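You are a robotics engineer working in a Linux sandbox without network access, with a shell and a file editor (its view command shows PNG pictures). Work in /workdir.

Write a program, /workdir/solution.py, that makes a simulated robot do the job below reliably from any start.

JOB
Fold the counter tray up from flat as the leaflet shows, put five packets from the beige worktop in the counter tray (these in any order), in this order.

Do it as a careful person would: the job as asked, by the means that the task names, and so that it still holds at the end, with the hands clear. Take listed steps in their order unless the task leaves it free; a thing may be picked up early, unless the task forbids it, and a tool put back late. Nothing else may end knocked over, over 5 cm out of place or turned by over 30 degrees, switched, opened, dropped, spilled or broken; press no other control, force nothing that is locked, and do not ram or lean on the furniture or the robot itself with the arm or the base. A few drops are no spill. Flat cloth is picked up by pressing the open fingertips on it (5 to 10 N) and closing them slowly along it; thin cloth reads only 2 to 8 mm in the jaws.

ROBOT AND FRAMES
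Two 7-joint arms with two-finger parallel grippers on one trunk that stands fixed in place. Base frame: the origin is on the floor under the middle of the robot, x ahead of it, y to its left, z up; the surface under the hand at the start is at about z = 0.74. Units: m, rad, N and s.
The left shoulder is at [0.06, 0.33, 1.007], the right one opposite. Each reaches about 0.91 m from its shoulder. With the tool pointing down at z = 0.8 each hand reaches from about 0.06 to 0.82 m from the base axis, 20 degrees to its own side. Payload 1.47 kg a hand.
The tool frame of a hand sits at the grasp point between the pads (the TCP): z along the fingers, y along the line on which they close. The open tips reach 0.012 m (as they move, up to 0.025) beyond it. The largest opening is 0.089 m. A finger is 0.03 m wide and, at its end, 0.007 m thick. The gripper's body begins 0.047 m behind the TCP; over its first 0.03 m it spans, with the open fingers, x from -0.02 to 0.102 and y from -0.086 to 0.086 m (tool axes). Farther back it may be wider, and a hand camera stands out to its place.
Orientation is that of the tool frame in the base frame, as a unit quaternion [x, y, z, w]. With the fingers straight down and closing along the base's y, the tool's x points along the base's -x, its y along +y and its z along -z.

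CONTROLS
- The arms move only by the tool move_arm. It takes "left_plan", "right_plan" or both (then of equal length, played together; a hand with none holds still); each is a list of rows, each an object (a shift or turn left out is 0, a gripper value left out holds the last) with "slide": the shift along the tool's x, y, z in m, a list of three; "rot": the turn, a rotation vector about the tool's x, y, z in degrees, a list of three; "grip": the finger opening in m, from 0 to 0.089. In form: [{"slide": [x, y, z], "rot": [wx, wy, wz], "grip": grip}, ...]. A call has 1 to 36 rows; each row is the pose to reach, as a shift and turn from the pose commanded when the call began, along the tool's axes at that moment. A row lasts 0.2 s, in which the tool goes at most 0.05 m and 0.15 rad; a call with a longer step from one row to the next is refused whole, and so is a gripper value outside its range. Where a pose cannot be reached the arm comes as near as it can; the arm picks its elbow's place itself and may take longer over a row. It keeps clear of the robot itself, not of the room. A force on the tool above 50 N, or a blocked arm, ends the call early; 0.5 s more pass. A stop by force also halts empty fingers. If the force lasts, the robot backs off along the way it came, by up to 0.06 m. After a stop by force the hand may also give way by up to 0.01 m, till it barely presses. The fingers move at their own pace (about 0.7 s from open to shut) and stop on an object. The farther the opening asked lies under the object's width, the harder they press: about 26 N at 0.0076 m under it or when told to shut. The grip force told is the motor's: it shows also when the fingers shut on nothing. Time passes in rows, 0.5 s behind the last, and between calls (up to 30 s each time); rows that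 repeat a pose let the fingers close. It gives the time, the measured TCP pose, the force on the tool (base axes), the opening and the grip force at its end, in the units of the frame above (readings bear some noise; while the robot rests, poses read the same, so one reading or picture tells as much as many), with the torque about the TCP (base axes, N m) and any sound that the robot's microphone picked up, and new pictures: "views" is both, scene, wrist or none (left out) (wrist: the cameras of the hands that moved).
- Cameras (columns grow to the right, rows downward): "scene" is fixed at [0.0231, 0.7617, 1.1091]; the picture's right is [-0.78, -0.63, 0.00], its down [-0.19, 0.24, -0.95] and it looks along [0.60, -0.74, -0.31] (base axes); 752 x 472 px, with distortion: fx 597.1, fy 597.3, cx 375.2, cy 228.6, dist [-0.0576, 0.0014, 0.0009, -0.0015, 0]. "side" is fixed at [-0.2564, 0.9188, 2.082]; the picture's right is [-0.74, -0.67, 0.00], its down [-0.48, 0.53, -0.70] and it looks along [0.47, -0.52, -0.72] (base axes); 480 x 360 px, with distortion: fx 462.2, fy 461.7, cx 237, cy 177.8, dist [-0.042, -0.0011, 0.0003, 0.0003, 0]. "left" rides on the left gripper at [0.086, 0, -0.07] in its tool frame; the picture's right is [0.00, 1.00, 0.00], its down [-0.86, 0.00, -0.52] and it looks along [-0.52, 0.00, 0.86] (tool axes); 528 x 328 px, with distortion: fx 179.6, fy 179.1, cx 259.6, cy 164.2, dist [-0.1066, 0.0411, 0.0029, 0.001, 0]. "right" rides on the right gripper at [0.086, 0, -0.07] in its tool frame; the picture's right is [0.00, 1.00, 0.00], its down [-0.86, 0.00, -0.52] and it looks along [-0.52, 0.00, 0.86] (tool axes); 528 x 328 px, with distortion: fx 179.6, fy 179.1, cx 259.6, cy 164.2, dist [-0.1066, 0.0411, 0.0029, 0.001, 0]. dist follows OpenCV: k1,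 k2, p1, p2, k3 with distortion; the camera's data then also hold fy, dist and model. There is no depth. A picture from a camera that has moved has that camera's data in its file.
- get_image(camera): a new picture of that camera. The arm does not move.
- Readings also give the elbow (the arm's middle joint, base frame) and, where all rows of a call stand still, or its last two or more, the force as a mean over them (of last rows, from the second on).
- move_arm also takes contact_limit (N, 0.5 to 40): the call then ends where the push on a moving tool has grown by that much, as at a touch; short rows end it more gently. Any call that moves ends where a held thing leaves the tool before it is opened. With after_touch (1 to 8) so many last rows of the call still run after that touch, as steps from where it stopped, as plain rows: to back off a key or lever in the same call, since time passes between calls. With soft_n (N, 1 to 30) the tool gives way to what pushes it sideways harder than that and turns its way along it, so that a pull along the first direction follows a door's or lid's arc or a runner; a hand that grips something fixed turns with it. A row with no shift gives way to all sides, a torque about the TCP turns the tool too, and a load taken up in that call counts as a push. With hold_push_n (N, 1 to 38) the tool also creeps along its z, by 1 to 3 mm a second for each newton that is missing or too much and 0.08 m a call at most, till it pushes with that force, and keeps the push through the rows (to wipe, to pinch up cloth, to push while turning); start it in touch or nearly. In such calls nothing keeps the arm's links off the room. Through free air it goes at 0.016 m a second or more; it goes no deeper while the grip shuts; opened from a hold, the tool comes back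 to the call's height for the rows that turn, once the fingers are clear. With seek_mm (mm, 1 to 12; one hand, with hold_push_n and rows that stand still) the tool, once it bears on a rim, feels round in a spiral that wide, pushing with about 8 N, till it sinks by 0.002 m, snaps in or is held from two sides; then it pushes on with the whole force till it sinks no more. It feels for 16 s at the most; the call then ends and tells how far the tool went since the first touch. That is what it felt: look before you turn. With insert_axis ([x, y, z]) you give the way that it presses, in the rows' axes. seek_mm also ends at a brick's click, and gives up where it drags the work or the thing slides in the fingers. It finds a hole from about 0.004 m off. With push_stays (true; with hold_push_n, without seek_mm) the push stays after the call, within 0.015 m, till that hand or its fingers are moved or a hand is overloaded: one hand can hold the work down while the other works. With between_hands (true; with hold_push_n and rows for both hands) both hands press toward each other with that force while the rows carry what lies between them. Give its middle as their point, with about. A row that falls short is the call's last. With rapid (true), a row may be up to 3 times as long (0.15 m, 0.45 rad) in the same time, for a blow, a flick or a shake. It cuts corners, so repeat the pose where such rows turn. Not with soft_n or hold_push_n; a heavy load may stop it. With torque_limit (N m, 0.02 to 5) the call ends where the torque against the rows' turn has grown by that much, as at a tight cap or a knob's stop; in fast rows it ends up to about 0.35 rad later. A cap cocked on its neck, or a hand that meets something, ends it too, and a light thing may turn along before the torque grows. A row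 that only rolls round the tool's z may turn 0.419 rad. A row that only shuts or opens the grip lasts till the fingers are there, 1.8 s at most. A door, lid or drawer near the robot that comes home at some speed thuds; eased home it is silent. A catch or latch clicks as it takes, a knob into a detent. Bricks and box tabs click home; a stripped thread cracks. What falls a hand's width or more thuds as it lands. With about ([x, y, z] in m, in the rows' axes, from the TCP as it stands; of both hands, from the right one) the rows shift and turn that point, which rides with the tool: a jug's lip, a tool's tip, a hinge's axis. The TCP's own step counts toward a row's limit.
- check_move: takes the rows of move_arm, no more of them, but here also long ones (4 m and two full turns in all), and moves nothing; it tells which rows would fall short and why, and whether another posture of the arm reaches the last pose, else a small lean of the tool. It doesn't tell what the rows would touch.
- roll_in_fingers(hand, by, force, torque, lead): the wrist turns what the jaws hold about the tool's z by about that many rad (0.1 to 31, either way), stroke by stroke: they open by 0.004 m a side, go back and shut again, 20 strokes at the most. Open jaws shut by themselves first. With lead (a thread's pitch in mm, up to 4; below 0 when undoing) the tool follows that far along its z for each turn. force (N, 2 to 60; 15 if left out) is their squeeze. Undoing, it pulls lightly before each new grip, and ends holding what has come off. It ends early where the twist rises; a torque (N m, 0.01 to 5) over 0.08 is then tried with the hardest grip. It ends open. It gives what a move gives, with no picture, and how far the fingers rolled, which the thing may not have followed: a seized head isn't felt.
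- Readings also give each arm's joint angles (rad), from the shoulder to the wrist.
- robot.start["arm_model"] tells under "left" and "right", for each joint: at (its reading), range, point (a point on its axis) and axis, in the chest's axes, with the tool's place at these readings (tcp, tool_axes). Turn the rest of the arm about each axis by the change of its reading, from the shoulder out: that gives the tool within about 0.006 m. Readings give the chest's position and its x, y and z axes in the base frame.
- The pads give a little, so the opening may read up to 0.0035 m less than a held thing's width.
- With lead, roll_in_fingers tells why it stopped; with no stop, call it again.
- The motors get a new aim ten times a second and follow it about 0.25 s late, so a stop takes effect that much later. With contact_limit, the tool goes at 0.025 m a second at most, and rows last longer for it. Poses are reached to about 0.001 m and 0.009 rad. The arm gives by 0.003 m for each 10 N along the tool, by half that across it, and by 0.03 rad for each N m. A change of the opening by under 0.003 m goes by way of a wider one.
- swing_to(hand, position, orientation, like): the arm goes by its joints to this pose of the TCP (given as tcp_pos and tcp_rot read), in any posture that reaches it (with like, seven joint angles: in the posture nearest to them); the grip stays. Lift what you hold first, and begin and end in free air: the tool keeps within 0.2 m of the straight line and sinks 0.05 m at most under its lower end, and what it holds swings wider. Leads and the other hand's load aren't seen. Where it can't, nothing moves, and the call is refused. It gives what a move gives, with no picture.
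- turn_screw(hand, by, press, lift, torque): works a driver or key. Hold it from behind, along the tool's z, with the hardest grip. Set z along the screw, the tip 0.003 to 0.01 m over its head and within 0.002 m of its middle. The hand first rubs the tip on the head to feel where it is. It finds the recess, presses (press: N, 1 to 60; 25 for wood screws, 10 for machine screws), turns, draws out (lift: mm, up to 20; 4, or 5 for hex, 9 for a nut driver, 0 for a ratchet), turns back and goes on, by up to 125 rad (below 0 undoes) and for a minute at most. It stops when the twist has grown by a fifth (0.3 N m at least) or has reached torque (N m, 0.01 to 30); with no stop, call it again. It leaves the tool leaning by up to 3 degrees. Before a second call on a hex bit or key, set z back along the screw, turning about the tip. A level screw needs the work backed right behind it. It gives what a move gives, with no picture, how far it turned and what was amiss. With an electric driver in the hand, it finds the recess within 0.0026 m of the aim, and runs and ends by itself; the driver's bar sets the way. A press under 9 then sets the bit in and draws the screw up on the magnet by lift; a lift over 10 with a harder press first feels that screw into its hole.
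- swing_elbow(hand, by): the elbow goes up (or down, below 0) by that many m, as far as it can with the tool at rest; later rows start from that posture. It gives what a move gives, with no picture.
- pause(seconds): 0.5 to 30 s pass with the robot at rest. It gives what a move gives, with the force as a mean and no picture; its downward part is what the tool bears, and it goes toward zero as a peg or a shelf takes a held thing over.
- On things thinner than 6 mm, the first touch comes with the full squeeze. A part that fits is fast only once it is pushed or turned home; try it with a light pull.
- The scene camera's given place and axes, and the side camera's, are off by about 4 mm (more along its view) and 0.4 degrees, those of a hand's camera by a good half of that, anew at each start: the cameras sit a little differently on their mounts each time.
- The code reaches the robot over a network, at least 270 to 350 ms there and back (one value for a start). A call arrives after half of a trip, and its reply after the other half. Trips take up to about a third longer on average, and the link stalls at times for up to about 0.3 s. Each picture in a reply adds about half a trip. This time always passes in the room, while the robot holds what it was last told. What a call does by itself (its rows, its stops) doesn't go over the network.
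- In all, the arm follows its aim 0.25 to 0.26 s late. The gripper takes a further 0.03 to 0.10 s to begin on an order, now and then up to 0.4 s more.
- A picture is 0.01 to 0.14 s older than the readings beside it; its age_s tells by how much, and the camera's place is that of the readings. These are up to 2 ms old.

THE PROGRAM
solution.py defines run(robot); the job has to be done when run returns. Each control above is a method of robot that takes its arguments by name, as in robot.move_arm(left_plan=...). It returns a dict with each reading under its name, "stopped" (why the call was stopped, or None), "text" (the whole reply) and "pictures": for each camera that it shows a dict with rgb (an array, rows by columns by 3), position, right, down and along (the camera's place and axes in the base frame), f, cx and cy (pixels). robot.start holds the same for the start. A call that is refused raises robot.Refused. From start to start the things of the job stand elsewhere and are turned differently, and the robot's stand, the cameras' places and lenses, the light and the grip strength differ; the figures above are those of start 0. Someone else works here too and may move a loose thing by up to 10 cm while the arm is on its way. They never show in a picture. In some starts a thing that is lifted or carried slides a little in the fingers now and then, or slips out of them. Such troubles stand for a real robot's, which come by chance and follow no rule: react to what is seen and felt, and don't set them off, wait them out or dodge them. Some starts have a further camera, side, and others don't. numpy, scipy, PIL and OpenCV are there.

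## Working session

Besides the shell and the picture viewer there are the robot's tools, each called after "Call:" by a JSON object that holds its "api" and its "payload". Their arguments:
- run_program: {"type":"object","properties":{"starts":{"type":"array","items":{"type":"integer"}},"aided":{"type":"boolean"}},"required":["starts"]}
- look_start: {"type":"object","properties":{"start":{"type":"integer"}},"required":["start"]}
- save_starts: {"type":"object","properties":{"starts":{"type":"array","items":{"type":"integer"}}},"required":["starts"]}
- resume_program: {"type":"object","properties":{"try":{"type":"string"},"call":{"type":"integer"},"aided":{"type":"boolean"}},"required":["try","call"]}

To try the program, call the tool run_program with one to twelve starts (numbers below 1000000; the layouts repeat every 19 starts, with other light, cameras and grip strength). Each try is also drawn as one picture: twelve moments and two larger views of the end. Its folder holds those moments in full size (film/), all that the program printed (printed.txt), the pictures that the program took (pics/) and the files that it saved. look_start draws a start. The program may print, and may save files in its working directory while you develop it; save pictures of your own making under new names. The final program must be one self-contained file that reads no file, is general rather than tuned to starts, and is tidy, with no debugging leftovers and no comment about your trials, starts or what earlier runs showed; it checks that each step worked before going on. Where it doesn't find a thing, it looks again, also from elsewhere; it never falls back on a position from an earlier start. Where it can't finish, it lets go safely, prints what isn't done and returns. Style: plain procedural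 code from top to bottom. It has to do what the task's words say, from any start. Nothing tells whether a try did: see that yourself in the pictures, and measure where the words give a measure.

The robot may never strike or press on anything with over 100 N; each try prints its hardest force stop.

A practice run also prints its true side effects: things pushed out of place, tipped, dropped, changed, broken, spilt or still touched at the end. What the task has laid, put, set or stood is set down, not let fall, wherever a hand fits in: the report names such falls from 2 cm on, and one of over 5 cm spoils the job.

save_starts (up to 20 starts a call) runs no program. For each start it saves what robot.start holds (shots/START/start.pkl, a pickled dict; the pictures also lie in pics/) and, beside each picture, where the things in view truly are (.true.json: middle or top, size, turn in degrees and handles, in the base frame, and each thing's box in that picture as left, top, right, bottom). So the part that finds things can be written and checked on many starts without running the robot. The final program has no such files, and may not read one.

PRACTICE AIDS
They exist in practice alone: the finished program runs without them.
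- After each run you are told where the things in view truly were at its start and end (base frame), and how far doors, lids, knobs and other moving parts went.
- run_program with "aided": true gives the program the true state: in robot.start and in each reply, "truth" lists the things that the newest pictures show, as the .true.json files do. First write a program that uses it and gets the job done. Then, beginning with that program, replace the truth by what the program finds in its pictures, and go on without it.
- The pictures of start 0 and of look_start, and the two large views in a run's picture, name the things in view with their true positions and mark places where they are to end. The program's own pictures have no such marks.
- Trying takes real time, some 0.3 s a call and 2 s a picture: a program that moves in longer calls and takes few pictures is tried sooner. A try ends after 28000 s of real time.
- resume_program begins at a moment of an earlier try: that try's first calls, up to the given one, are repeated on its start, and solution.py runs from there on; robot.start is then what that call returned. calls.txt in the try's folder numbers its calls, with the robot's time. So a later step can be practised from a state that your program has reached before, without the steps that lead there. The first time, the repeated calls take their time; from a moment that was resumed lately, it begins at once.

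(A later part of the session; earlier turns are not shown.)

```bash
cd /workdir && sed -n 1,480p solution.py
```

```text
"""Fold the counter tray up from flat and put the five packets in it.

A place is (x, y, yaw) on the worktop. The tray's u runs along its length to the robot's left,
its v across it, away from the robot. A pose is (position, rotation matrix, finger opening).
"""
import contextlib
import re

import cv2
import numpy as np
from scipy import ndimage
from scipy.spatial.transform import Rotation

HANDS = ("left", "right")
SIDE = {"left": 1, "right": -1}
OTHER = {"left": "right", "right": "left"}
UP = np.array([0.0, 0.0, 1.0])
CORNERS = (1, 1), (1, -1), (-1, -1), (-1, 1)

# The arms: the left shoulder, the wrist's distance behind the TCP and its reach (m), each joint's give
# (rad for each N m), the stiffness along the tool (N/m) and the TCP's height over the worktop on its travels (m).
SHOULDER, WRIST, REACH = np.array([0.06, 0.33, 1.007]), 0.247, 0.705
JOINT_GIVE = np.array([0.75, 1.75, 1.3, 0.75, 4.4, 4.4, 7.0]) / 1000
STIFFNESS, PAD_GIVE = 7000, 0.00013
CRUISE, GRIP_STEP = 0.125, 0.0032

# The tray's blank (m), measured from its middle and from crease to crease.
CARD = 0.003
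HALF_LENGTH, HALF_WIDTH = 0.153, 0.0765
WALL, EAR_HINGE, EAR = 0.0525, 0.150, 0.070
FLAP = "outer", "top", "inner"
OUTER, TOP, INNER = 0.0532, 0.007, 0.0496
FLAP_EDGE = HALF_LENGTH + OUTER + TOP + INNER
PACKET_COUNT = 5
PACKET_LENGTH, PACKET_WIDTH, PACKET_HEIGHT = 0.076, 0.044, 0.040
PACKET_BOX = ((PACKET_LENGTH / 2, PACKET_WIDTH / 2),)

state = {}


class Failed(Exception):
    """A step did not work, even when it was tried again."""


# ---------------------------------------------------------------- geometry

def unit(v):
    return np.asarray(v, float) / np.linalg.norm(v)


def turn(axis, degrees):
    return Rotation.from_rotvec(unit(axis) * np.radians(degrees)).as_matrix()


def heading_2d(degrees):
    return np.array([np.cos(np.radians(degrees)), np.sin(np.radians(degrees))])


def axes(place):
    """The middle of a place on the worktop, and its u and v."""
    c, s = np.cos(place[2]), np.sin(place[2])
    return np.array([place[0], place[1], state["table"]]), np.array([-s, c, 0.0]), np.array([c, s, 0.0])


def in_base(places, points):
    """Points given as (u, v, height) at a place, or at each of many places, in the base frame."""
    x, y, yaw = np.moveaxis(np.asarray(places)[..., None], -2, 0)
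    u, v, height = np.asarray(points, float).T
    c, s = np.cos(yaw), np.sin(yaw)
    return np.stack(np.broadcast_arrays(x - s * u + c * v, y + c * u + s * v, state["table"] + height), axis=-1)


def clearance(place, points, boxes):
    """How far points lie outside boxes that are given as half sizes (u, v) round a place; below 0 inside."""
    c, u, v = axes(place)
    along, across = np.abs((points - c) @ u), np.abs((points - c) @ v)
    return np.min([np.maximum(along - a, across - b) for a, b in boxes], axis=0)


def place_grid(middle, reach, step):
    lines = [m + np.arange(-round(r / s), round(r / s) + 1) * s for m, r, s in zip(middle, reach, step)]
    return np.stack(np.meshgrid(*lines, indexing="ij"), axis=-1).reshape(-1, 3)


def flap_line(outer, top, inner):
    """The creases and the edge of an end flap as (u, height), with its creases at these angles."""
    steps = [[HALF_LENGTH, CARD / 2], OUTER * heading_2d(outer), TOP * heading_2d(outer + top),
             INNER * heading_2d(outer + top + inner)]
    return np.cumsum(steps, axis=0)


def wall_points(side, angle, points):
    """Points (u, up the wall, off its inner face) of the long wall on that side of v, as (u, v, height)."""
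    c, s = heading_2d(angle)
    u, up, off = np.asarray(points, float).T
    return np.column_stack([u, side * (HALF_WIDTH + up * c - off * s), CARD / 2 + up * s + off * c])


def ear_points(side, end, wall, angle, points):
    """Points (from the ear's crease, up the wall) of an ear, as (u, v, height)."""
    c, s = heading_2d(angle)
    return wall_points(side, wall, [(end * (EAR_HINGE + r * c), up, r * s) for r, up in points])


def tray_panels(folds):
    """The tray's panels as lists of corners (u, v, height)."""
    panels = [np.array([(a * HALF_LENGTH, b * HALF_WIDTH, CARD / 2) for a, b in CORNERS])]
    ear = [(0, 0.003), (EAR - 0.005, 0.004), (EAR, 0.010), (EAR, 0.032), (0.046, 0.0475), (0, 0.0495)]
    for side in (1, -1):
        wall = folds["wall", side]
        panels.append(wall_points(side, wall, [(EAR_HINGE, 0, 0), (EAR_HINGE, WALL, 0), (-EAR_HINGE, WALL, 0), (-EAR_HINGE, 0, 0)]))
        panels += [ear_points(side, end, wall, folds["ear", side, end], ear) for end in (1, -1)]
    for end in (1, -1):
        line = flap_line(*[folds[crease, end] for crease in FLAP])
        for i, (near, far) in enumerate(((HALF_WIDTH, HALF_WIDTH), (0.072, 0.072), (0.072, 0.070))):
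            corners = ((i, near), (i + 1, far), (i + 1, -far), (i, -near))
            panels.append(np.array([(end * line[k, 0], v, line[k, 1]) for k, v in corners]))
    return panels


def packet_hull():
    """Points (u, v, height) on a packet that lies along u: a round body with a flat seal at each end."""
    ring = [heading_2d(a) for a in range(0, 360, 30)]
    ring = [np.sign(d) * np.abs(d) ** 0.75 for d in ring]
    body = [(end * 0.021, d[0] * PACKET_WIDTH / 2, (1 + d[1]) * PACKET_HEIGHT / 2) for end in (1, -1) for d in ring]
    seals = [(end * PACKET_LENGTH / 2, side * PACKET_WIDTH / 2, PACKET_HEIGHT / 2) for end in (1, -1) for side in (1, -1)]
    return np.array(body + seals)


# ---------------------------------------------------------------- seeing

def camera_of(view, mount=None):
    """The place and axes of a picture's camera, with the error of its mount taken out."""
    mount = state["mount"][view["name"]] if mount is None else mount
    return view["position"] + mount[:3] @ view["axes"], Rotation.from_rotvec(mount[3:]).as_matrix() @ view["axes"]


def project(view, points, mount=None):
    position, camera_axes = camera_of(view, mount)
    p = (np.asarray(points) - position) @ camera_axes.T
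    return p[..., :2] / np.maximum(p[..., 2:], 0.005) * view["focus"] + view["centre"]


def sample(image, pixels):
    """Values of an image at these pixels; 0 outside it."""
    flat = np.clip(pixels, -10, 2000).astype(np.float32).reshape(-1, pixels.shape[-2], 2)
    parts = [cv2.remap(image, flat[i:i + 30000], None, cv2.INTER_LINEAR) for i in range(0, len(flat), 30000)]
    return np.concatenate(parts).reshape(pixels.shape[:-1])


def worktop_grid(step, x=(0.2, 1.0), y=(-0.75, 0.75)):
    X, Y = np.meshgrid(np.arange(x[0], x[1], step), np.arange(y[0], y[1], step), indexing="ij")
    return np.stack([X, Y, np.full_like(X, state["table"])], axis=-1)


def make_view(name, picture):
    """A picture without its distortion, and how much each pixel is bare worktop, coloured or yellow."""
    focus = np.array([picture["f"], picture.get("fy", picture["f"])])
    centre = np.array([picture["cx"], picture["cy"]])
    K = np.array([[focus[0], 0, centre[0]], [0, focus[1], centre[1]], [0, 0, 1]])
    rgb = cv2.undistort(np.ascontiguousarray(picture["rgb"]), K, np.array(picture.get("dist", np.zeros(5)), float))
    rgb = cv2.GaussianBlur(rgb.astype(np.float32), (0, 0), 0.6)
    if name in HANDS:
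        rgb[int(centre[1] + 0.62 * focus[1]):] = 0
    view = dict(name=name, focus=focus, centre=centre, position=np.array(picture["position"], float),
                axes=np.array([picture["right"], picture["down"], picture["along"]], float), bright=rgb[..., 1])
    logs = np.log(rgb + 4)
    a, b = logs[..., 0] - logs[..., 1], logs[..., 1] - logs[..., 2]
    if name not in state["beige"]:
        pixels = project(view, worktop_grid(0.01, (0.42, 0.75), (-0.45, 0.45)))
        A, B, G = (sample(m, pixels) for m in (a, b, rgb[..., 1]))
        pale = (G > 70) & (np.abs(A - 0.1) < 0.15) & (np.abs(B - 0.22) < 0.17)
        if pale.sum() > 100:
            state["beige"][name] = np.median(A[pale]), np.median(B[pale])
    a0, b0 = state["beige"].get(name, (0.1, 0.2))
    a, b, lit = a - a0, b - b0, rgb[..., 0] > 35
    view["wrapper"] = np.maximum(np.clip((0.65 - a) / 0.2, 0, 1), (a > 0.97) & (rgb[..., 0] > 0.5 * np.percentile(rgb[..., 0], 90))).astype(np.float32)
    view["colour"] = (np.clip(np.maximum(a / 0.78, b / 1.25), 0, 1) * lit).astype(np.float32)
    view["yellow"] = (np.clip(np.maximum(b / 0.9, (a - 0.95) / 0.3 * (b > 0.05)), 0, 1) * lit).astype(np.float32)
    beige = (np.abs(a - 0.03) < 0.13) & (b > -0.085) & (b < 0.25) & (rgb[..., 1] > 45)
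    # Small beige flecks are the flutes in the card's cut edge, not worktop.
    view["ground"] = cv2.morphologyEx(beige.astype(np.float32), cv2.MORPH_OPEN, np.ones((5, 5)))
    return view


def outlines(view, parts):
    """For each convex part, its points and the order of those that bound it in the picture."""
    eye = camera_of(view)[0]
    found = []
    for points in parts:
        if len(points) < 10:
            normal = unit(np.cross(points[1] - points[0], points[2] - points[1]))
            shift = normal * np.sign(normal @ (eye - points[0])) * CARD / 2
        else:
            shift = np.zeros(3)
        pixels = np.clip(project(view, points + shift), -5000, 5000)
        found.append((shift, pixels, cv2.convexHull(pixels.astype(np.float32), returnPoints=False).ravel()))
    return found


def silhouette(view, parts):
    mask = np.zeros(view["ground"].shape, np.uint8)
    for _, pixels, order in outlines(view, parts):
        cv2.fillConvexPoly(mask, np.round(pixels[order] * 8).astype(np.int32), 1, shift=3)
    return mask.astype(np.float32)


def edge_matches(view, parts, reach, hidden):
    """Points on the silhouette of the parts, each with the nearest place where colour meets bare worktop."""
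    rows, first = [], 0
    for points, (shift, pixels, order) in zip(parts, outlines(view, parts)):
        for i, j in zip(order, np.roll(order, -1)):
            along = pixels[j] - pixels[i]
            count = int(min(np.linalg.norm(along) / 3, 100))
            if count:
                normal = unit([along[1], -along[0]])
                rows += [(first + i, first + j, (k + 0.5) / count, *normal, *shift) for k in range(count)]
        first += len(points)
    rows = np.array(rows).reshape(-1, 8)
    ends, share, normal, shift = rows[:, :2].astype(int), rows[:, 2:3], rows[:, 3:5], rows[:, 5:]
    points = np.vstack(parts)
    at = project(view, points[ends[:, 0]] * (1 - share) + points[ends[:, 1]] * share + shift)
    if not len(at):
        return None
    offsets = np.arange(-reach, reach + 0.1, 0.5)
    line = at[:, None] + normal[:, None] * offsets[:, None]
    colour = sample(view["colour"], line)
    edge = (colour[:, :-1] >= 0.36) & (colour[:, 1:] < 0.36)
    edge &= sample(view["ground"], line + 3 * normal[:, None])[:, :-1] > 0.5
    edge &= sample(view["colour"], line - 2 * normal[:, None])[:, :-1] > 0.5
    k = np.argmin(np.where(edge, np.abs(offsets[:-1]), 99), axis=1)
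    n = np.arange(len(k))
    offset = offsets[k] + 0.5 * (colour[n, k] - 0.36) / np.maximum(colour[n, k] - colour[n, k + 1], 1e-3)
    mask, (near, outside, inside) = silhouette(view, parts), (at + np.multiply.outer((2.5, 5, -5), normal))[:, None]
    seen = sample(np.maximum(mask, hidden), near)[0] < 0.3
    keep = seen & edge.any(axis=1)
    wrong = np.maximum(sample(view["colour"] * (1 - mask) * (1 - hidden), outside), sample(view["ground"] * mask, inside))[0] > 0.5
    return dict(ends=ends[keep], share=share[keep], normal=normal[keep], shift=shift[keep],
                goal=(at + normal * offset[:, None])[keep], wrong=(seen & wrong & ~keep).sum())


def fit_outline(views, shape, guess, spread, others=(), reaches=(8, 5, 3, 3), mounts=False):
    """Refine the numbers of a shape, and on request the cameras' mounts, till its outline lies on the pictures' edges.

    Gives the numbers, their standard errors and the share of the outline in plain sight that lies on an edge.
    """
    names = sorted({view["name"] for view in views}) if mounts else []
    size = len(guess)
    prior = np.concatenate([guess] + [np.zeros(6) for _ in names])
    spread = np.concatenate([spread] + [[0.0025] * 3 + [0.004] * 3 for _ in names])
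    values = np.concatenate([guess] + [state["mount"][name] for name in names])
    hidden = [cv2.dilate(silhouette(view, others), np.ones((5, 5))) for view in views]
    for reach in reaches:
        matches = [(view, edge_matches(view, shape(values[:size]), reach, mask)) for view, mask in zip(views, hidden)]
        matches = [(view, m) for view, m in matches if m is not None]
        if sum(len(m["goal"]) for _, m in matches) < 8:
            return values[:size], spread[:size], 0.0

        def misfit(x):
            points = np.vstack(shape(x[:size]))
            errors = []
            for view, m in matches:
                mount = x[size + 6 * names.index(view["name"]):][:6] if mounts else None
                p = points[m["ends"][:, 0]] * (1 - m["share"]) + points[m["ends"][:, 1]] * m["share"] + m["shift"]
                errors.append(((project(view, p, mount) - m["goal"]) * m["normal"]).sum(axis=1))
            return np.concatenate(errors)

        error = misfit(values)
        slope = np.column_stack([(misfit(values + 1e-3 * d) - error) / 1e-3 for d in np.diag(spread)])
        step = np.zeros(len(values))
        for _ in range(5):
            weight = 0.25 / (1 + ((error + slope @ step) / (reach / 4)) ** 2)
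            normal = slope.T @ (slope * weight[:, None]) + np.eye(len(values))
            step = -np.linalg.solve(normal, slope.T @ (weight * error) + (values - prior) / spread)
        values = values + step * spread
        for i, name in enumerate(names):
            state["mount"][name] = values[size + 6 * i:size + 6 * i + 6]
    share = len(error) / (len(error) + sum(m["wrong"] for _, m in matches))
    return values[:size], (np.sqrt(np.diag(np.linalg.inv(normal))) * spread)[:size], share


def score_places(views, maps, places, inside, around):
    """How well each place shows colour at the points inside and bare worktop at the points around."""
    points = np.vstack([inside, around])
    signs = np.r_[np.full(len(inside), 1 / len(inside)), np.full(len(around), -1 / len(around))]
    scores = np.zeros(len(places))
    for i in range(0, len(places), 4000):
        world = in_base(places[i:i + 4000], points)
        for view, image in zip(views, maps):
            scores[i:i + 4000] += sample(image, project(view, world)) @ signs
    return scores / len(views)


def tray_parts(place, folds):
    return [in_base(place, panel) for panel in tray_panels(folds)]


def packet_parts(places):
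    return [in_base(place, packet_hull()) for place in places]


def search_tray(views, middle, reach):
    """The best place for the tray, as it is folded now, within that reach of a middle."""
    panels = tray_panels(state["folds"])
    inside = np.vstack([0.85 * p + 0.15 * p.mean(axis=0) for p in panels] + [0.5 * panels[0]])
    plan = np.zeros((80, 140), np.uint8)
    for panel in panels:
        cv2.fillConvexPoly(plan, np.round(panel[:, :2] / 0.005 + (70, 40)).astype(np.int32), 1)
    rim = cv2.findContours(cv2.dilate(plan, np.ones((9, 9))), cv2.RETR_EXTERNAL, cv2.CHAIN_APPROX_NONE)[0][0][::6, 0]
    around = np.column_stack([(rim - (70, 40)) * 0.005, np.zeros(len(rim))])
    maps = [cv2.GaussianBlur(view["colour"] * (1 - view["yellow"]) - view["ground"], (0, 0), 2) for view in views]
    for step in ((0.02, 0.02, 0.1), (0.005, 0.005, 0.025)):
        places = place_grid(middle, reach, step)
        middle, reach = places[np.argmax(score_places(views, maps, places, inside, around))], step
    return middle


def scan_folds(views, place, free):
    """Try all angles for the creases named in free, and keep those whose silhouette fits plainly better."""
    folds, maps = state["folds"], [view["colour"] * (1 - view["yellow"]) - view["ground"] for view in views]

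    def score(change):
        parts = tray_parts(place, {**folds, **change})
        seen = sum((silhouette(view, parts) * image).sum() for view, image in zip(views, maps))
        return seen - 3 * sum(abs(angle - folds[name]) for name, angle in change.items())

    for name in free:
        if name[0] in ("wall", "ear"):
            changes = [{name: angle} for angle in range(-20 * (name[0] == "ear"), 111, 5)]
        else:
            changes = [{("outer", name[1]): outer, ("top", name[1]): curl, ("inner", name[1]): curl}
                       for outer in range(0, 91, 10) for curl in range(0, 91, 10) if name[0] == "outer"]
        folds.update(max([{}] + changes, key=score))


def fit_tray(views, place, free=(), mounts=False):
    """The tray's place and the angles of the creases named in free; None if the pictures don't bear them out."""
    def shape(x):
        return tray_parts(x[:3], {**state["folds"], **dict(zip(free, x[3:]))})

    guess = np.r_[place, [state["folds"][name] for name in free]]
    spread = np.r_[0.02, 0.02, 0.1, [15.0] * len(free)]
    held = [position + 1.2 * (packet_hull() - UP * PACKET_HEIGHT / 4) @ rotation.T for position, rotation, _ in map(measured, state["taken"])]
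    x, error, share = fit_outline(views, shape, guess, spread, packet_parts(state["packets"]) + held, (12, 8, 5, 3, 3), mounts)
    if share < 0.85 or max(error[:2]) > 0.003 or error[2] > 0.012:
        return None
    return x[:3], dict(zip(free, x[3:]))


def search_packets(views, spots, most, screens=()):
    """Places of the packets at these spots, the plainest first. Screens are parts that may hide them."""
    inside = np.array([(u, v, 0.02) for u in (-0.03, -0.015, 0, 0.015, 0.03) for v in (-0.015, 0, 0.015)] + [(0, 0, 0.035)])
    around = np.array([(u, v, 0.02) for u in (-0.03, 0, 0.03) for v in (-0.032, 0.032)] + [(u, v, 0.02) for u in (-0.048, 0.048) for v in (-0.012, 0.012)])
    maps, yellow = [], []
    for view in views:
        free = 1 - cv2.dilate(silhouette(view, screens), np.ones((3, 3)))
        maps.append(cv2.GaussianBlur((np.maximum(view["yellow"], 0.5 * view["colour"]) - view["ground"]) * free, (0, 0), 1))
        yellow.append(sample(cv2.GaussianBlur(view["yellow"], (0, 0), 3) * (maps[-1] > 0), project(view, in_base(spots, [(0, 0, 0.02)])))[:, 0])
    places = (spots[np.max(yellow, axis=0) > 0.15, None] + np.arange(-6, 6)[:, None] * (0, 0, np.pi / 12)).reshape(-1, 3)
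    scores = np.array([score_places([view], [image], places, inside, around) for view, image in zip(views, maps)])
    scores = scores.max(axis=0) + np.minimum(scores.min(axis=0), 0) + 0.3 * scores.mean(axis=0)
    found = []
    while len(found) < most and len(places) and scores.max() > 1.0:
        found.append(places[np.argmax(scores)])
        _, u, v = axes(found[-1])
        offset = places[:, :2] - found[-1][:2]
        scores[(offset @ u[:2] / 0.062) ** 2 + (offset @ v[:2] / 0.038) ** 2 < 1] = 0
    for i, place in enumerate(found):
        others = list(screens) + packet_parts(found[:i] + found[i + 1:])
        found[i] = fit_outline(views, lambda x: packet_parts([x]), place, (0.01, 0.01, 0.3), others, (5, 4, 3))[0]
    return found


def find_packets(views, middle, reach, most):
    """Places of the packets on the worktop within that reach of a middle."""
    spots = place_grid((*middle, 0), (*reach, 0), (0.008, 0.008, 1))
    return search_packets(views, spots, most, tray_parts(state["tray"], state["folds"]))


def find_inside(views):
    """Places of the packets in the tray, where its red floor is the ground that they stand out from."""
    rim = in_base(state["tray"], [(a * (HALF_LENGTH - 0.008), b * (HALF_WIDTH - 0.004), WALL) for a, b in CORNERS])
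    inner = []
    for view in views:
        opening = silhouette(view, [rim]) * (view["bright"] > 0)
        wrapper = cv2.morphologyEx(view["wrapper"] * opening, cv2.MORPH_CLOSE, np.ones((5, 5)))
        inner.append({**view, "position": view["position"] - UP * CARD, "colour": wrapper, "yellow": wrapper, "ground": opening - wrapper})
    spots = place_grid((0, 0, 0), (HALF_LENGTH - 0.02, HALF_WIDTH - 0.015, 0), (0.006, 0.006, 1))
    return search_packets(inner, in_base(state["tray"], spots) * (1, 1, 0), PACKET_COUNT)


# ---------------------------------------------------------------- moving

def measured(hand):
    reply = state["reply"]
    rotation = Rotation.from_quat(reply[hand + "_tcp_rot"]).as_matrix()
    return np.array(reply[hand + "_tcp_pos"]), rotation, reply[hand + "_finger_gap"]


def force_on(hand):
    return np.array(state["reply"][hand + "_contact_force"])


def tip_length(opening):
    """How far the fingertips reach beyond the TCP."""
    return np.sqrt(0.0549 ** 2 - (opening / 2 - 0.0093) ** 2) - 0.0297


def pointing_down(camera):
    """The tool with its fingers straight down and its camera on that side."""
    x = unit([camera[0], camera[1], 0])
    return np.column_stack([x, np.cross(-UP, x), -UP])


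def leaning(way, degrees):
    """The turn that tips the wrist that way."""
    return turn(np.cross(UP, way), degrees)


def tips_at(point, rotation, opening=0.0):
    """The pose with that point midway between the fingertips."""
    return point - rotation[:, 2] * tip_length(opening), rotation, opening


def pad_at(point, rotation, opening, way):
    """The pose in which the pad of the finger that is farther that way ends at the point."""
    return tips_at(point - rotation[:, 1] * np.sign(rotation[:, 1] @ way) * opening / 2, rotation, opening)


def raised(pose, height):
    return pose[0] + UP * height, pose[1], pose[2]


def opened(pose, opening):
    return pose[0], pose[1], opening


def stretch(hand, pose):
    """How far the wrist is from the shoulder."""
    return np.linalg.norm(pose[0] - WRIST * pose[1][:, 2] - SHOULDER * (1, SIDE[hand], 1), axis=-1)


def within_reach(hand, pose):
    """The pose, drawn toward the shoulder as far as the arm needs."""
    home = unit((SHOULDER * (1, SIDE[hand], 1) - pose[0]) * (1, 1, 0))
    return pose[0] + home * 1.1 * max(stretch(hand, pose) - REACH + 0.02, 0), pose[1], pose[2]


def jacobian(hand):
    model = state["robot"].start["arm_model"][hand]
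    rotation, shift, points, joint_axes = np.eye(3), np.zeros(3), [], []
    for point, axis, at, now in zip(model["point"], model["axis"], model["at"], state["reply"][hand + "_joint angles"]):
        points.append(rotation @ point + shift)
        joint_axes.append(unit(rotation @ axis))
        joint = Rotation.from_rotvec(joint_axes[-1] * (now - at)).as_matrix()
        rotation, shift = joint @ rotation, joint @ (shift - points[-1]) + points[-1]
    return np.vstack([np.cross(joint_axes, rotation @ model["tcp"] + shift - points).T, np.transpose(joint_axes)])


def braced(hand, pose, force, at=None, torque=np.zeros(3)):
    """The pose to ask for so that the yielding arm stands at pose while the force acts on it at that point."""
    J = jacobian(hand)
    torque = torque if at is None else np.cross(at - pose[0], force)
    give = J @ (JOINT_GIVE * (J.T @ np.r_[force, torque]))
    return pose[0] - give[:3], Rotation.from_rotvec(-give[3:]).as_matrix() @ pose[1], pose[2]


def angle_between(a, b):
    return Rotation.from_matrix(a[1].T @ b[1]).magnitude()


def between(a, b, share):
    rotation = Rotation.from_rotvec(Rotation.from_matrix(a[1].T @ b[1]).as_rotvec() * share).as_matrix()
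    return a[0] + share * (b[0] - a[0]), a[1] @ rotation, a[2] + share * (b[2] - a[2])


def short_rows(goals, step):
    """The way from the hands' aims through the goals, cut into rows that the arms accept."""
    rows = []
    for a, b in zip([state["aim"]] + goals, goals):
```

```bash
cd /workdir && sed -n 480,960p solution.py
```

```text
    for a, b in zip([state["aim"]] + goals, goals):
        count = max(max(np.linalg.norm(b[hand][0] - a[hand][0]) / step, angle_between(a[hand], b[hand]) / 0.14) for hand in b)
        count = max(int(np.ceil(count - 1e-6)), 1)
        rows += [{hand: between(a[hand], b[hand], (i + 1) / count) for hand in b} for i in range(count)]
    return rows


def plan_for(hand, rows):
    """The rows as move_arm takes them. The opening goes in steps that the fingers take without a detour."""
    position, rotation, opening = state["aim"][hand]
    plan, final = [], rows[-1][hand][2]
    for goal in (row[hand] for row in rows):
        plan.append({"slide": (rotation.T @ (goal[0] - position)).tolist(),
                     "rot": Rotation.from_matrix(rotation.T @ goal[1]).as_rotvec(degrees=True).tolist()})
        grip = final if abs(final - goal[2]) < GRIP_STEP else goal[2]
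        if abs(grip - opening) > (GRIP_STEP if len(plan) < len(rows) else 1e-6):
            plan[-1]["grip"] = opening = float(np.clip(grip, 0, 0.089))
    return plan


def take_reply(reply):
    state["reply"] = reply
    state["clicks"] += str(reply.get("heard")).count("click")


def move(ways, step=0.04, **options):
    """Take each hand through its list of poses, both in step. False if a touch or the loss of a load broke in."""
    count = max(len(way) for way in ways.values())
    rows = [{hand: way[min(i, len(way) - 1)] for hand, way in ways.items()} for i in range(count)]
    kept, short = True, False
    while rows:
        rows = short_rows(rows, step)
        done = min(len(rows), 36)
        plans = {hand + "_plan": plan_for(hand, rows[:done]) for hand in ways}
        try:
            take_reply(state["robot"].move_arm(views="none", **plans, **options))
        except state["robot"].Refused as refusal:
            raise Failed(f"a move was refused ({refusal})")
        stopped, hindered = state["reply"]["stopped"], "out of reach" in state["reply"]["text"]
        if stopped:
            done = int((re.findall(r"row (\d+)", stopped) + [done])[0])
        misses = []
        for hand in ways:
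            asked = rows[done - 1][hand]
            felt = braced(hand, measured(hand), force_on(hand), torque=state["reply"][hand + "_torque"])
            misses.append(max(np.linalg.norm(felt[0] - asked[0]), angle_between(felt, asked) / 10))
            load = max(np.linalg.norm(force_on(hand)) - 2.5, 0)
            astray = misses[-1] > 0.003 + 0.0004 * load and (hindered or not load)
            state["aim"][hand] = opened(felt, asked[2]) if stopped or astray or "hold_push_n" in options else asked
        if stopped and "as much as was asked" in stopped:
            return False
        if stopped and "left the tool" not in stopped:
            raise Failed(stopped)
        again, short = short, done == len(rows) and max(misses) > 0.01 and hindered
        if short and again:
            state["margin"] += 0.01
            raise Failed("a pose was out of reach")
        kept = kept and not stopped
        rows = rows[done:] or (rows[-1:] if stopped or short else [])
    return kept


def wait(seconds):
    for _ in range(int(np.ceil(seconds / 30))):
        take_reply(state["robot"].pause(seconds=min(seconds, 30)))


def heading_of(hand, rotation):
    """Where the camera stands: 0 is away from the robot, 90 toward the other hand. The wrist turns from -140 to 220."""
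    return (140 - SIDE[hand] * np.degrees(np.arctan2(rotation[1, 0], rotation[0, 0]))) % 360 - 140


def wound_heading(hand):
    """The hand's heading now, with the whole turns that its last joint tells of."""
    heading = heading_of(hand, measured(hand)[1])
    return heading - 360 * round((heading + np.degrees(state["reply"][hand + "_joint angles"][6])) / 360)


def unwind(hand):
    """With the upper arm upright, the first and third joints can wind up against each other. Undo that in place."""
    first, second, third, *rest = state["reply"][hand + "_joint angles"]
    if abs(third) > 0.8:
        position, rotation, _ = state["aim"][hand]
        orientation = Rotation.from_matrix(rotation).as_quat().tolist()
        like = [first + third, float(second * np.cos(third)), 0.0, *rest]
        with contextlib.suppress(state["robot"].Refused):
            take_reply(state["robot"].swing_to(hand=hand, position=position.tolist(), orientation=orientation, like=like))


def travel(goals, height=CRUISE):
    """Take the hands up, over everything on the worktop and down to their goals."""
    ways = {}
    for hand, goal in goals.items():
        now = opened(measured(hand), state["aim"][hand][2])
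        a, b = (raised(pose, max(state["table"] + height - pose[0][2], 0)) for pose in (now, goal))
        if np.linalg.norm((goal[0] - now[0])[:2]) < 0.02 and angle_between(now, goal) < 0.2:
            a = b = now
        spin = SIDE[hand] * (wound_heading(hand) - heading_of(hand, goal[1]))
        rest = Rotation.from_matrix(goal[1] @ (turn(UP, spin) @ now[1]).T).as_rotvec()
        shares = np.linspace(0, 1, 4) if a is not now or abs(spin) > 90 else []
        ways[hand] = [now] * 2 * int(np.linalg.norm(force_on(hand)) > 4)
        ways[hand] += [(a[0] + t * (b[0] - a[0]), Rotation.from_rotvec(rest * t).as_matrix() @ turn(UP, spin * t) @ now[1],
                        now[2] + t * (goal[2] - now[2])) for t in shares] + [goal]
    kept = move(ways)
    if any(np.linalg.norm(state["aim"][hand][0] - goal[0]) > 1e-6 for hand, goal in goals.items()):
        kept = move({hand: [goal] for hand, goal in goals.items()}) and kept
    return kept


def lower(goals):
    """Take the hands down slowly to goals where they should meet nothing."""
    if not move({hand: [goal] for hand, goal in goals.items()}, 0.01, contact_limit=6):
        raise Failed("something was in the hand's way")


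def feel_down(poses):
    """Lower the hands to poses in which they should just touch. Gives how much higher each one does."""
    heights, found = dict.fromkeys(poses, 0.003), {}
    while len(found) < len(poses):
        move({hand: [raised(pose, found.get(hand, heights[hand]))] for hand, pose in poses.items()}, 0.01)
        for hand in set(poses) - set(found):
            if force_on(hand)[2] > 2.5:
                found[hand] = heights[hand] + force_on(hand)[2] / STIFFNESS
            elif heights[hand] < -0.008:
                raise Failed("the fingers felt nothing under them")
            heights[hand] -= 0.0015
    return found


# ---------------------------------------------------------------- finding the things

MAP_STEP = 0.005
WORKTOP = (0.58, 0), (0.34, 0.68)
STANDS = (0, 0.23, 0.2), (0.08, 0.34, 0.2), (0.06, 0.2, 0.28)
# Boxes round the tray's middle as half sizes (u, v): what the flat blank covers, and what the folding hands need.
BLANK = (FLAP_EDGE + 0.004, HALF_WIDTH), (EAR_HINGE + EAR, HALF_WIDTH + WALL)
FLANKS = ((0.305, 0.02),)
WORKSPACE = (0.325, 0.028), (0.275, 0.085), (0.24, 0.155), (0.05, 0.2)


def look(hands=HANDS):
    return [make_view(hand, state["robot"].get_image(camera=hand)["pictures"][hand]) for hand in hands]


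def look_around(ahead, apart, height):
    """Pictures of the worktop to all sides, from two points that are that far ahead of the tray and to its sides."""
    x, y = np.clip(state["tray"][0] - 0.03, 0.42, 0.52) + ahead, np.clip(state["tray"][1], -0.1, 0.1)
    views = []
    for camera in (150, 75, 0, -90):
        travel({hand: (np.array([x, y + side * apart, state["table"] + height]), pointing_down(heading_2d(-side * camera)), PAD_OPENING)
                for hand, side in SIDE.items()})
        views += look()
    return views


def map_worktop(views):
    """Note how far each spot of the worktop is from its edge, and from what stands at its back."""
    grid = worktop_grid(MAP_STEP)
    votes = sum(sample(view["ground"], project(view, grid)) > 0.5 for view in views)
    # A pale finger pad can pass for worktop in one picture, so near the front edge two have to agree.
    bare = votes >= np.where(grid[..., 0] < state["tray"][0] - 0.05, 2, 1)
    labels = ndimage.label(ndimage.binary_opening(bare, iterations=2))[0]
    covered = clearance(state["tray"], grid, BLANK) < 0.01
    bare = np.isin(labels, labels[ndimage.binary_dilation(covered, iterations=2)]) & (labels > 0)
    top = np.zeros(bare.shape, np.uint8)
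    cv2.fillConvexPoly(top, cv2.convexHull(np.argwhere(bare)[:, ::-1].astype(np.int32)), 1)
    for packet in state["packets"]:
        covered |= clearance(packet, grid, PACKET_BOX) < 0.025
    free = ndimage.binary_fill_holes(ndimage.binary_closing(bare | covered)) & (top > 0)
    state["to_edge"] = ndimage.distance_transform_edt(top) * MAP_STEP
    state["to_back"] = ndimage.distance_transform_edt(free | (grid[..., 0] < state["tray"][0] + 0.05)) * MAP_STEP


def room(name, points):
    cells = (points[..., :2] - worktop_grid(MAP_STEP)[0, 0, :2]) / MAP_STEP
    return ndimage.map_coordinates(state[name], np.moveaxis(cells, -1, 0), order=1)


def survey():
    """Find the flat tray, the errors of the cameras' mounts, the packets and the free worktop."""
    first = [make_view(hand, state["robot"].start["pictures"][hand]) for hand in HANDS]
    state["tray"] = search_tray(first, (0.58, 0, 0), (0.2, 0.3, 1.5))
    for i, stand in enumerate(STANDS):
        views = look_around(*stand)
        state["tray"] = search_tray(views, state["tray"], (0.14 + 0.08 * i, 0.14 + 0.08 * i, 0.5 + 0.5 * i))
        state["packets"] = find_packets(views, *WORKTOP, PACKET_COUNT)
        found = fit_tray(views, state["tray"], mounts=True)
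        if found:
            state["tray"] = found[0]
            state["packets"] = find_packets(views, *WORKTOP, PACKET_COUNT)
            if len(state["packets"]) == PACKET_COUNT or stand == STANDS[-1]:
                return map_worktop(views)
    raise Failed("the flat tray was not found")


def lookout(hand, height=0.17, along=0.17, across=0.0):
    """A pose over the hand's end of the tray from which its camera sees all of it."""
    c, u, v = axes(state["tray"])
    point = c + (u * along + v * across) * SIDE[hand] + UP * height
    return within_reach(hand, (point, pointing_down(u * SIDE[hand]), PAD_OPENING))


def look_inside():
    """Find the packets in the tray from right above it."""
    c, u, v = axes(state["tray"])
    travel({hand: within_reach(hand, (c + u * side * 0.125 - v * 0.04 + UP * 0.14, pointing_down(v), PAD_OPENING))
            for hand, side in SIDE.items()})
    state["inside"] = find_inside(look())


def locate_tray(free=()):
    """Find the tray anew, with the angles of its raised walls and of the creases named in free."""
    free = sorted({*free, *[("wall", side) for side in (1, -1) if state["folds"]["wall", side] > 5]}, reverse=True)
    believed = state["folds"]
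    for i, height in enumerate((0.17, 0.22, 0.27)):
        travel({hand: lookout(hand, height, across=np.copysign(0.06, state["tray"][2]) * (-1) ** i) for hand in HANDS})
        for hand in HANDS:
            unwind(hand)
        views = look()
        state["folds"] = dict(believed)
        place = search_tray(views, state["tray"], (0.14 + 0.04 * i, 0.14 + 0.04 * i, 0.6 + 0.4 * i))
        for _ in range(2):
            place, *_ = fit_outline(views, lambda x: tray_parts(x, state["folds"]), place, (0.02, 0.02, 0.1), packet_parts(state["packets"]))
            scan_folds(views, place, free)
        found = fit_tray(views, place, free)
        if found:
            state["tray"] = found[0]
            state["folds"].update(found[1])
            return
    state["folds"] = believed
    raise Failed("the tray was not found")


def confirm_tray(hands):
    """Look once more just before a touch, from higher up if need be, and follow a small shift of the tray."""
    poses = {hand: state["aim"][hand] for hand in hands}
    found = plain = fit_tray(look(hands), state["tray"])
    if not plain:
        move({hand: [within_reach(hand, raised(pose, 0.06))] for hand, pose in poses.items()})
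        found = fit_tray(look(hands), state["tray"])
    if not found or np.abs((found[0] - state["tray"]) * (1, 1, 0.15)).max() > 0.015:
        raise Failed("the tray was not where it had been seen")
    if not plain:
        move({hand: [pose] for hand, pose in poses.items()})
    state["tray"] = found[0]


def is_locked(end):
    return state["tabs"][end] >= 2


def take_stock():
    """Find the tray, the angles of its creases and every packet anew."""
    free = [("wall", 1), ("wall", -1)]
    for end in (1, -1):
        ears = [("ear", 1, end), ("ear", -1, end)]
        if not is_locked(end):
            free += ears + [(crease, end) for crease in FLAP if max(state["folds"][ear] for ear in ears) > 45]
    locate_tray(free)
    if is_locked(1) and is_locked(-1):
        look_inside()
    missing = PACKET_COUNT - len(state["inside"])
    state["packets"] = []
    for stand in STANDS:
        if len(state["packets"]) < missing:
            found = find_packets(look_around(*stand), *WORKTOP, missing)
            state["packets"] += [a for a in found if all(np.linalg.norm((a - b)[:2]) > 0.03 for b in state["packets"])]
    del state["packets"][missing:]


# ---------------------------------------------------------------- folding

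PAD_OPENING, NARROW, HOLD = 0.056, 0.03, 13
# The angles of an end flap's creases when it is pried up, sprung open after the roll, and locked.
PRIED, SPRUNG, LOCKED = (0.0, 0.0, 12.0), (55.0, 55.0, 55.0), (90.0, 90.0, 90.0)
# A pry, stage by stage: the panel's angle, the hand's added lean (degrees) and the squeeze (N).
WALL_PRY = ((0, -2, 22), (4, -5, 27), (8, -9, 31), (14, -14, 34), (22, -20, 37), (28, -20, 37), (35, -16, 33), (42, -10, 27), (48, -4, 22))
END_PRY = ((0, 0, 14), (5, -2, 16), (10, -4, 17), (15, -4, 17), (25, -4, 15), (35, -4, 13), (45, -4, 11))
# The bend of a long wall: its angle, the pad's overlap (m), the lean, the opening and the push on the pad (out, up).
BEND = np.array([(15, 0.011, 0, PAD_OPENING, 26, 4), (30, 0.012, -5, PAD_OPENING, 22, 4), (45, 0.014, -10, PAD_OPENING, 16, 5),
                 (65, 0.016, -10, PAD_OPENING, 12, 5), (100, 0.014, -10, NARROW, 11, 6), (130, 0.011, 14, NARROW, 10, 8),
                 (148, 0.011, 14, NARROW, 7, 11)])
# The roll of an end flap: the outer wall's angle, the inner wall's angle to it and the hand's lean (degrees).
ROLL = ((0, 14, 12), (2, 24, 20), (10, 28, 22), (20, 30, 25), (30, 33, 25), (40, 36, 25), (50, 39, 25),
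        (60, 43, 25), (70, 48, 25), (80, 54, 25), (88, 60, 26), (90, 70, 27))
# The tuck after it: the inner pad's gap to the end wall and its height, the outer pad's gap (m) and the lean (degrees).
# The pad bears close to the creases, so that the top one bends all the way. The pinch then goes along the floor.
TUCK = ((0.033, 0.071, 0.006, 25), (0, 0.065, 0.003, 38), (0, 0.048, 0.003, 38), (0.008, 0.043, 0.003, 30),
        (0.016, 0.033, 0.003, 15), (0.024, 0.0215, 0.002, 0))
PINCH = (0.024, 0.0075, 0.002), (0.018, 0.0055), (0.012, 0.0055), (0.006, 0.0055), (0, 0.0055)
# The way to the tuck for a rolled flap that has sprung open: the outer pad's place (u, height), the lean and the opening.
GATHER = ((0.235, 0.035, 25, 0.089), (0.19, 0.043, 32, 0.089), (0.156, 0.047, 38, 0.089), (0.156, 0.047, 38, 0.058))


def pad_pose(hand, out, camera, at, lean, push=(0, 0), side=0, opening=PAD_OPENING, finger=1):
    """The pose with the outer finger's pad (or the inner one's: finger -1) ending at (out, up) from the tray's middle.

    The wrist leans outward by lean and toward the camera by side; the card pushes on the pad with (out, up) newtons.
    """
    point = axes(state["tray"])[0] + out * at[0] + UP * at[1]
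    rotation = leaning(out, lean) @ leaning(camera, side) @ pointing_down(camera)
    return braced(hand, pad_at(point, rotation, opening, out * finger), out * push[0] + UP * push[1], point)


def on_panel(edge, angle, lean, overlap, push=0):
    """Where a pad ends that bears on a panel with its edge at (out, up), and the force on it."""
    along = heading_2d(max(angle, 90 - lean))
    normal = np.array([along[1], -along[0]])
    at = edge - along * overlap + normal * CARD / 2
    return (at[0], max(at[1], 0.001 + 0.007 * np.sin(np.radians(lean)))), lean, normal * push


def hold_tray(hand):
    """Press the floor down with the shut fingertips, at the hand's own end."""
    c, u, _ = axes(state["tray"])
    point = c + u * SIDE[hand] * 0.1 + UP * CARD
    pose = tips_at(point, pointing_down(u * SIDE[hand]))
    travel({hand: raised(pose, 0.075)})
    confirm_tray([OTHER[hand]])
    lower({hand: raised(pose, 0.008)})
    move({hand: [raised(pose, 0.002), pose, braced(hand, pose, UP * HOLD * 0.6, point)]}, 0.005)
    for _ in range(4):
        if abs(HOLD - force_on(hand)[2]) > 1.5:
            move({hand: [braced(hand, state["aim"][hand], UP * (HOLD - force_on(hand)[2]), point)]})
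    if force_on(hand)[2] < HOLD / 2:
        raise Failed("the holding hand did not reach the tray's floor")
    confirm_tray([OTHER[hand]])


def flap_angles(hand):
    """The angles of the hand's end flap. Small ones are hard to see from above, so a low flap counts as flat."""
    angles = [state["folds"][crease, SIDE[hand]] for crease in FLAP]
    return angles if flap_line(*angles)[:, 1].max() > 0.035 else [0, 0, 0]


def believe_flap(end, angles):
    state["folds"].update({(crease, end): angle for crease, angle in zip(FLAP, angles)})


def is_rolled(hand):
    return sum(flap_angles(hand)[1:]) > 60


def at_walls(hand):
    """The way out over the hand's long wall, the side for its camera, how far out the card ends, its lean and opening."""
    _, u, v = axes(state["tray"])
    side = 1 if hand == state["back"] else -1
    cos, sin = heading_2d(min(state["folds"]["wall", side], 90))
    fingers = (18, NARROW) if state["folds"]["wall", side] > 70 else (4.5, PAD_OPENING)
    return v * side, u * SIDE[hand], HALF_WIDTH + (WALL + 0.001) * cos * (fingers[1] > NARROW) + CARD / 2 * sin, *fingers


def at_ends(hand):
    """The same for the hand's end."""
    _, u, v = axes(state["tray"])
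    edge = flap_line(*flap_angles(hand))[:, 0].max()
    sprung = is_rolled(hand) and not is_locked(SIDE[hand])
    return u * SIDE[hand], v, edge + (CARD if is_rolled(hand) else -0.0005), 4.5, 0.085 if sprung else PAD_OPENING


def flank(at, sides):
    """Set a pad down on the worktop just outside each of two opposite edges of the card, each hand leaning sideways as given.

    Gives a function for a hand's pose with its pad that far out and up from the edge, under that push and leaning more.
    """
    heights = {hand: 0.015 * np.sin(np.radians(max(-side, 0))) for hand, side in sides.items()}

    def pose(hand, out=0, up=0, push=(0, 0), more=0, wider=0):
        way, camera, edge, lean, opening = at(hand)
        return pad_pose(hand, way, camera, (edge + out - push[0] * PAD_GIVE, up + heights[hand]), lean + more, push, sides[hand], opening + wider)

    travel({hand: pose(hand, 0.008, 0.09) for hand in HANDS})
    confirm_tray(HANDS)
    lower({hand: pose(hand, 0.008, 0.007) for hand in HANDS})
    for hand, height in feel_down({hand: pose(hand, 0.008) for hand in HANDS}).items():
        heights[hand] += height
    return pose


def pry(hand, at, side, stages):
    """Squeeze the card between two pads and raise one, so that the flat panel there bends up."""
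    def play(part, step, wider=0):
        move({hand: [pose(hand, *(WALL * heading_2d(angle) - (WALL, 0)), (squeeze, 0.1 * angle if angle else 4), lean, wider) for angle, lean, squeeze in part],
              OTHER[hand]: [pose(OTHER[hand], 0, -sink, (squeeze, 10)) for _, _, squeeze in part]}, step)

    pose = flank(at, {hand: side, OTHER[hand]: 0})
    move({either: [pose(either, 0.008, 0, (0, 3)), pose(either, 0, 0, (2, 3))] for either in HANDS}, 0.004)
    for sink in (0, 0.0015, 0.003):
        play(stages[:1], 0.004)
        if force_on(OTHER[hand])[2] > 7:
            break
    play(stages[1:] + stages[-1:] * 3, 0.04, 0.004)
    angle, lean, _ = stages[-1]
    play([(0.75 * angle, 0.6 * lean, 6), (0.5 * angle, 0.3 * lean, 0)], 0.04, 0.008)
    move({either: [pose(either, 0.005, 0.014, wider=0.012), pose(either, 0.009, 0.07, wider=0.024)] for either in HANDS})


def bend_wall(hand, side):
    """One pad stops the card at its opposite edge. The other bends a long wall well past upright, as card springs back."""
    def sweep(angles, efforts, step, gap=0.0):
        ways = {hand: [], OTHER[hand]: []}
        for angle, effort in zip(angles, efforts):
            overlap, lean, opening, *push = (np.interp(angle, BEND[:, 0], column) for column in BEND.T[1:])
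            at = on_panel((HALF_WIDTH + gap, CARD / 2) + WALL * heading_2d(angle), angle, lean, overlap)[0]
            ways[hand].append(pad_pose(hand, *at_walls(hand)[:2], at, lean, effort * np.array(push), 6, opening))
            ways[OTHER[hand]].append(pose(OTHER[hand], push=(0, 5) + min(effort, 1) * push[0] * np.array([1, 0.3])))
        move(ways, step)

    start, top = state["folds"]["wall", side], BEND[-1, 0]
    pose = flank(at_walls, dict.fromkeys(HANDS, 6))
    sweep([start], [0], 0.008, 0.008)
    angles = np.linspace(start, top, 14)
    sweep(angles, np.minimum((angles - start) / 25, 1), 0.007)
    for effort in np.linspace(1.2, 2.4, 7):
        if np.linalg.norm(force_on(hand)) < 18:
            sweep([top], [effort], 0.04)
    wait(30)
    sweep(np.linspace(top, 78, 7)[1:], (0.4, 0.2, 0, 0, 0, 0), 0.04)
    move({hand: [raised(state["aim"][hand], 0.06)] * 2,
          OTHER[hand]: [pose(OTHER[hand], 0.005, 0.014, wider=0.012), pose(OTHER[hand], 0.009, 0.07, wider=0.024)]})
    state["folds"].update({("wall", side): 90.0, ("ear", side, 1): -15.0, ("ear", side, -1): -15.0})
    locate_tray([("ear", side, 1), ("ear", side, -1)])


def fold_walls():
    """Pry each long wall off the worktop and bend it up. The far one is bent again if it has given way."""
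    for side in (1, -1, 1):
        hand = state["back"] if side == 1 else OTHER[state["back"]]
        for _ in range(4):
            if state["folds"]["wall", side] < 25:
                pry(hand, at_walls, 6, WALL_PRY)
                locate_tray([("wall", side)])
        for _ in range(2):
            if 20 < state["folds"]["wall", side] < 83:
                bend_wall(hand, side)
        if state["folds"]["wall", side] < 78:
            raise Failed("a long wall did not stay up")


def fold_ears(hand):
    """One hand holds the floor down. The other's shut fingers sweep both ears of its end in, past square."""
    hold_tray(OTHER[hand])
    c, u, v = axes(state["tray"])
    ears, start, top = [("ear", side, SIDE[hand]) for side in (1, -1)], -42, 152
    for side in (1, -1):
        end, out = u * SIDE[hand], v * side
        crease = c + end * EAR_HINGE + out * (HALF_WIDTH + 0.03 * heading_2d(state["folds"]["wall", side])[0])

        def on_ear(angle, push=0.0, gap=0.0):
            cos, sin = heading_2d(angle)
            normal = end * sin + out * cos
            point = crease + (end * cos - out * sin) * 0.04 + UP * 0.018
            point = point + normal * (0.015 * abs(sin) + 0.009 * abs(cos) + CARD / 2 + gap)
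            return braced(hand, tips_at(point, pointing_down(end)), normal * push, point)

        travel({hand: raised(on_ear(start, gap=0.012), 0.06)})
        lower({hand: on_ear(start, gap=0.012)})
        move({hand: [on_ear(angle, 2) for angle in np.linspace(start, top, 14)]})
        wait(5)
        move({hand: [on_ear(angle) for angle in np.linspace(top, 72, 6)] + [raised(on_ear(72), 0.085)]})
        state["folds"]["ear", side, SIDE[hand]] = 86.0
    locate_tray(ears)
    if min(state["folds"][ear] for ear in ears) < 45:
        raise Failed("an ear did not stay in")


def end_pose(hand, at, lean=0, push=(0, 0), **fingers):
    return pad_pose(hand, *at_ends(hand)[:2], at, lean, push, **fingers)


def roll_end(hand):
    """Raise the hand's end flap and roll it over the ears. The inner finger takes it over from the outer one."""
    def on_flap(outer, inner, lean, **fingers):
        outer, inner = max(outer, flap_angles(hand)[0]), max(inner, sum(flap_angles(hand)[1:]))
        edge = flap_line(outer, inner / 2, inner / 2)[3] - (farther * (1 - outer / 90), 0)
        return end_pose(hand, *on_panel(edge, outer + inner, lean, np.interp(outer, (2, 20), (0.017, 0.012)), 5), **fingers)

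    outside, height = at_ends(hand)[2] + 0.009, max(flap_line(*flap_angles(hand))[3, 1] - 0.017, 0.002)
    travel({hand: end_pose(hand, (outside, height + 0.06), 8)})
    lower({hand: end_pose(hand, (outside, height + 0.004), 8)})
    move({hand: [end_pose(hand, (outside, height), 8)]}, 0.004)
```

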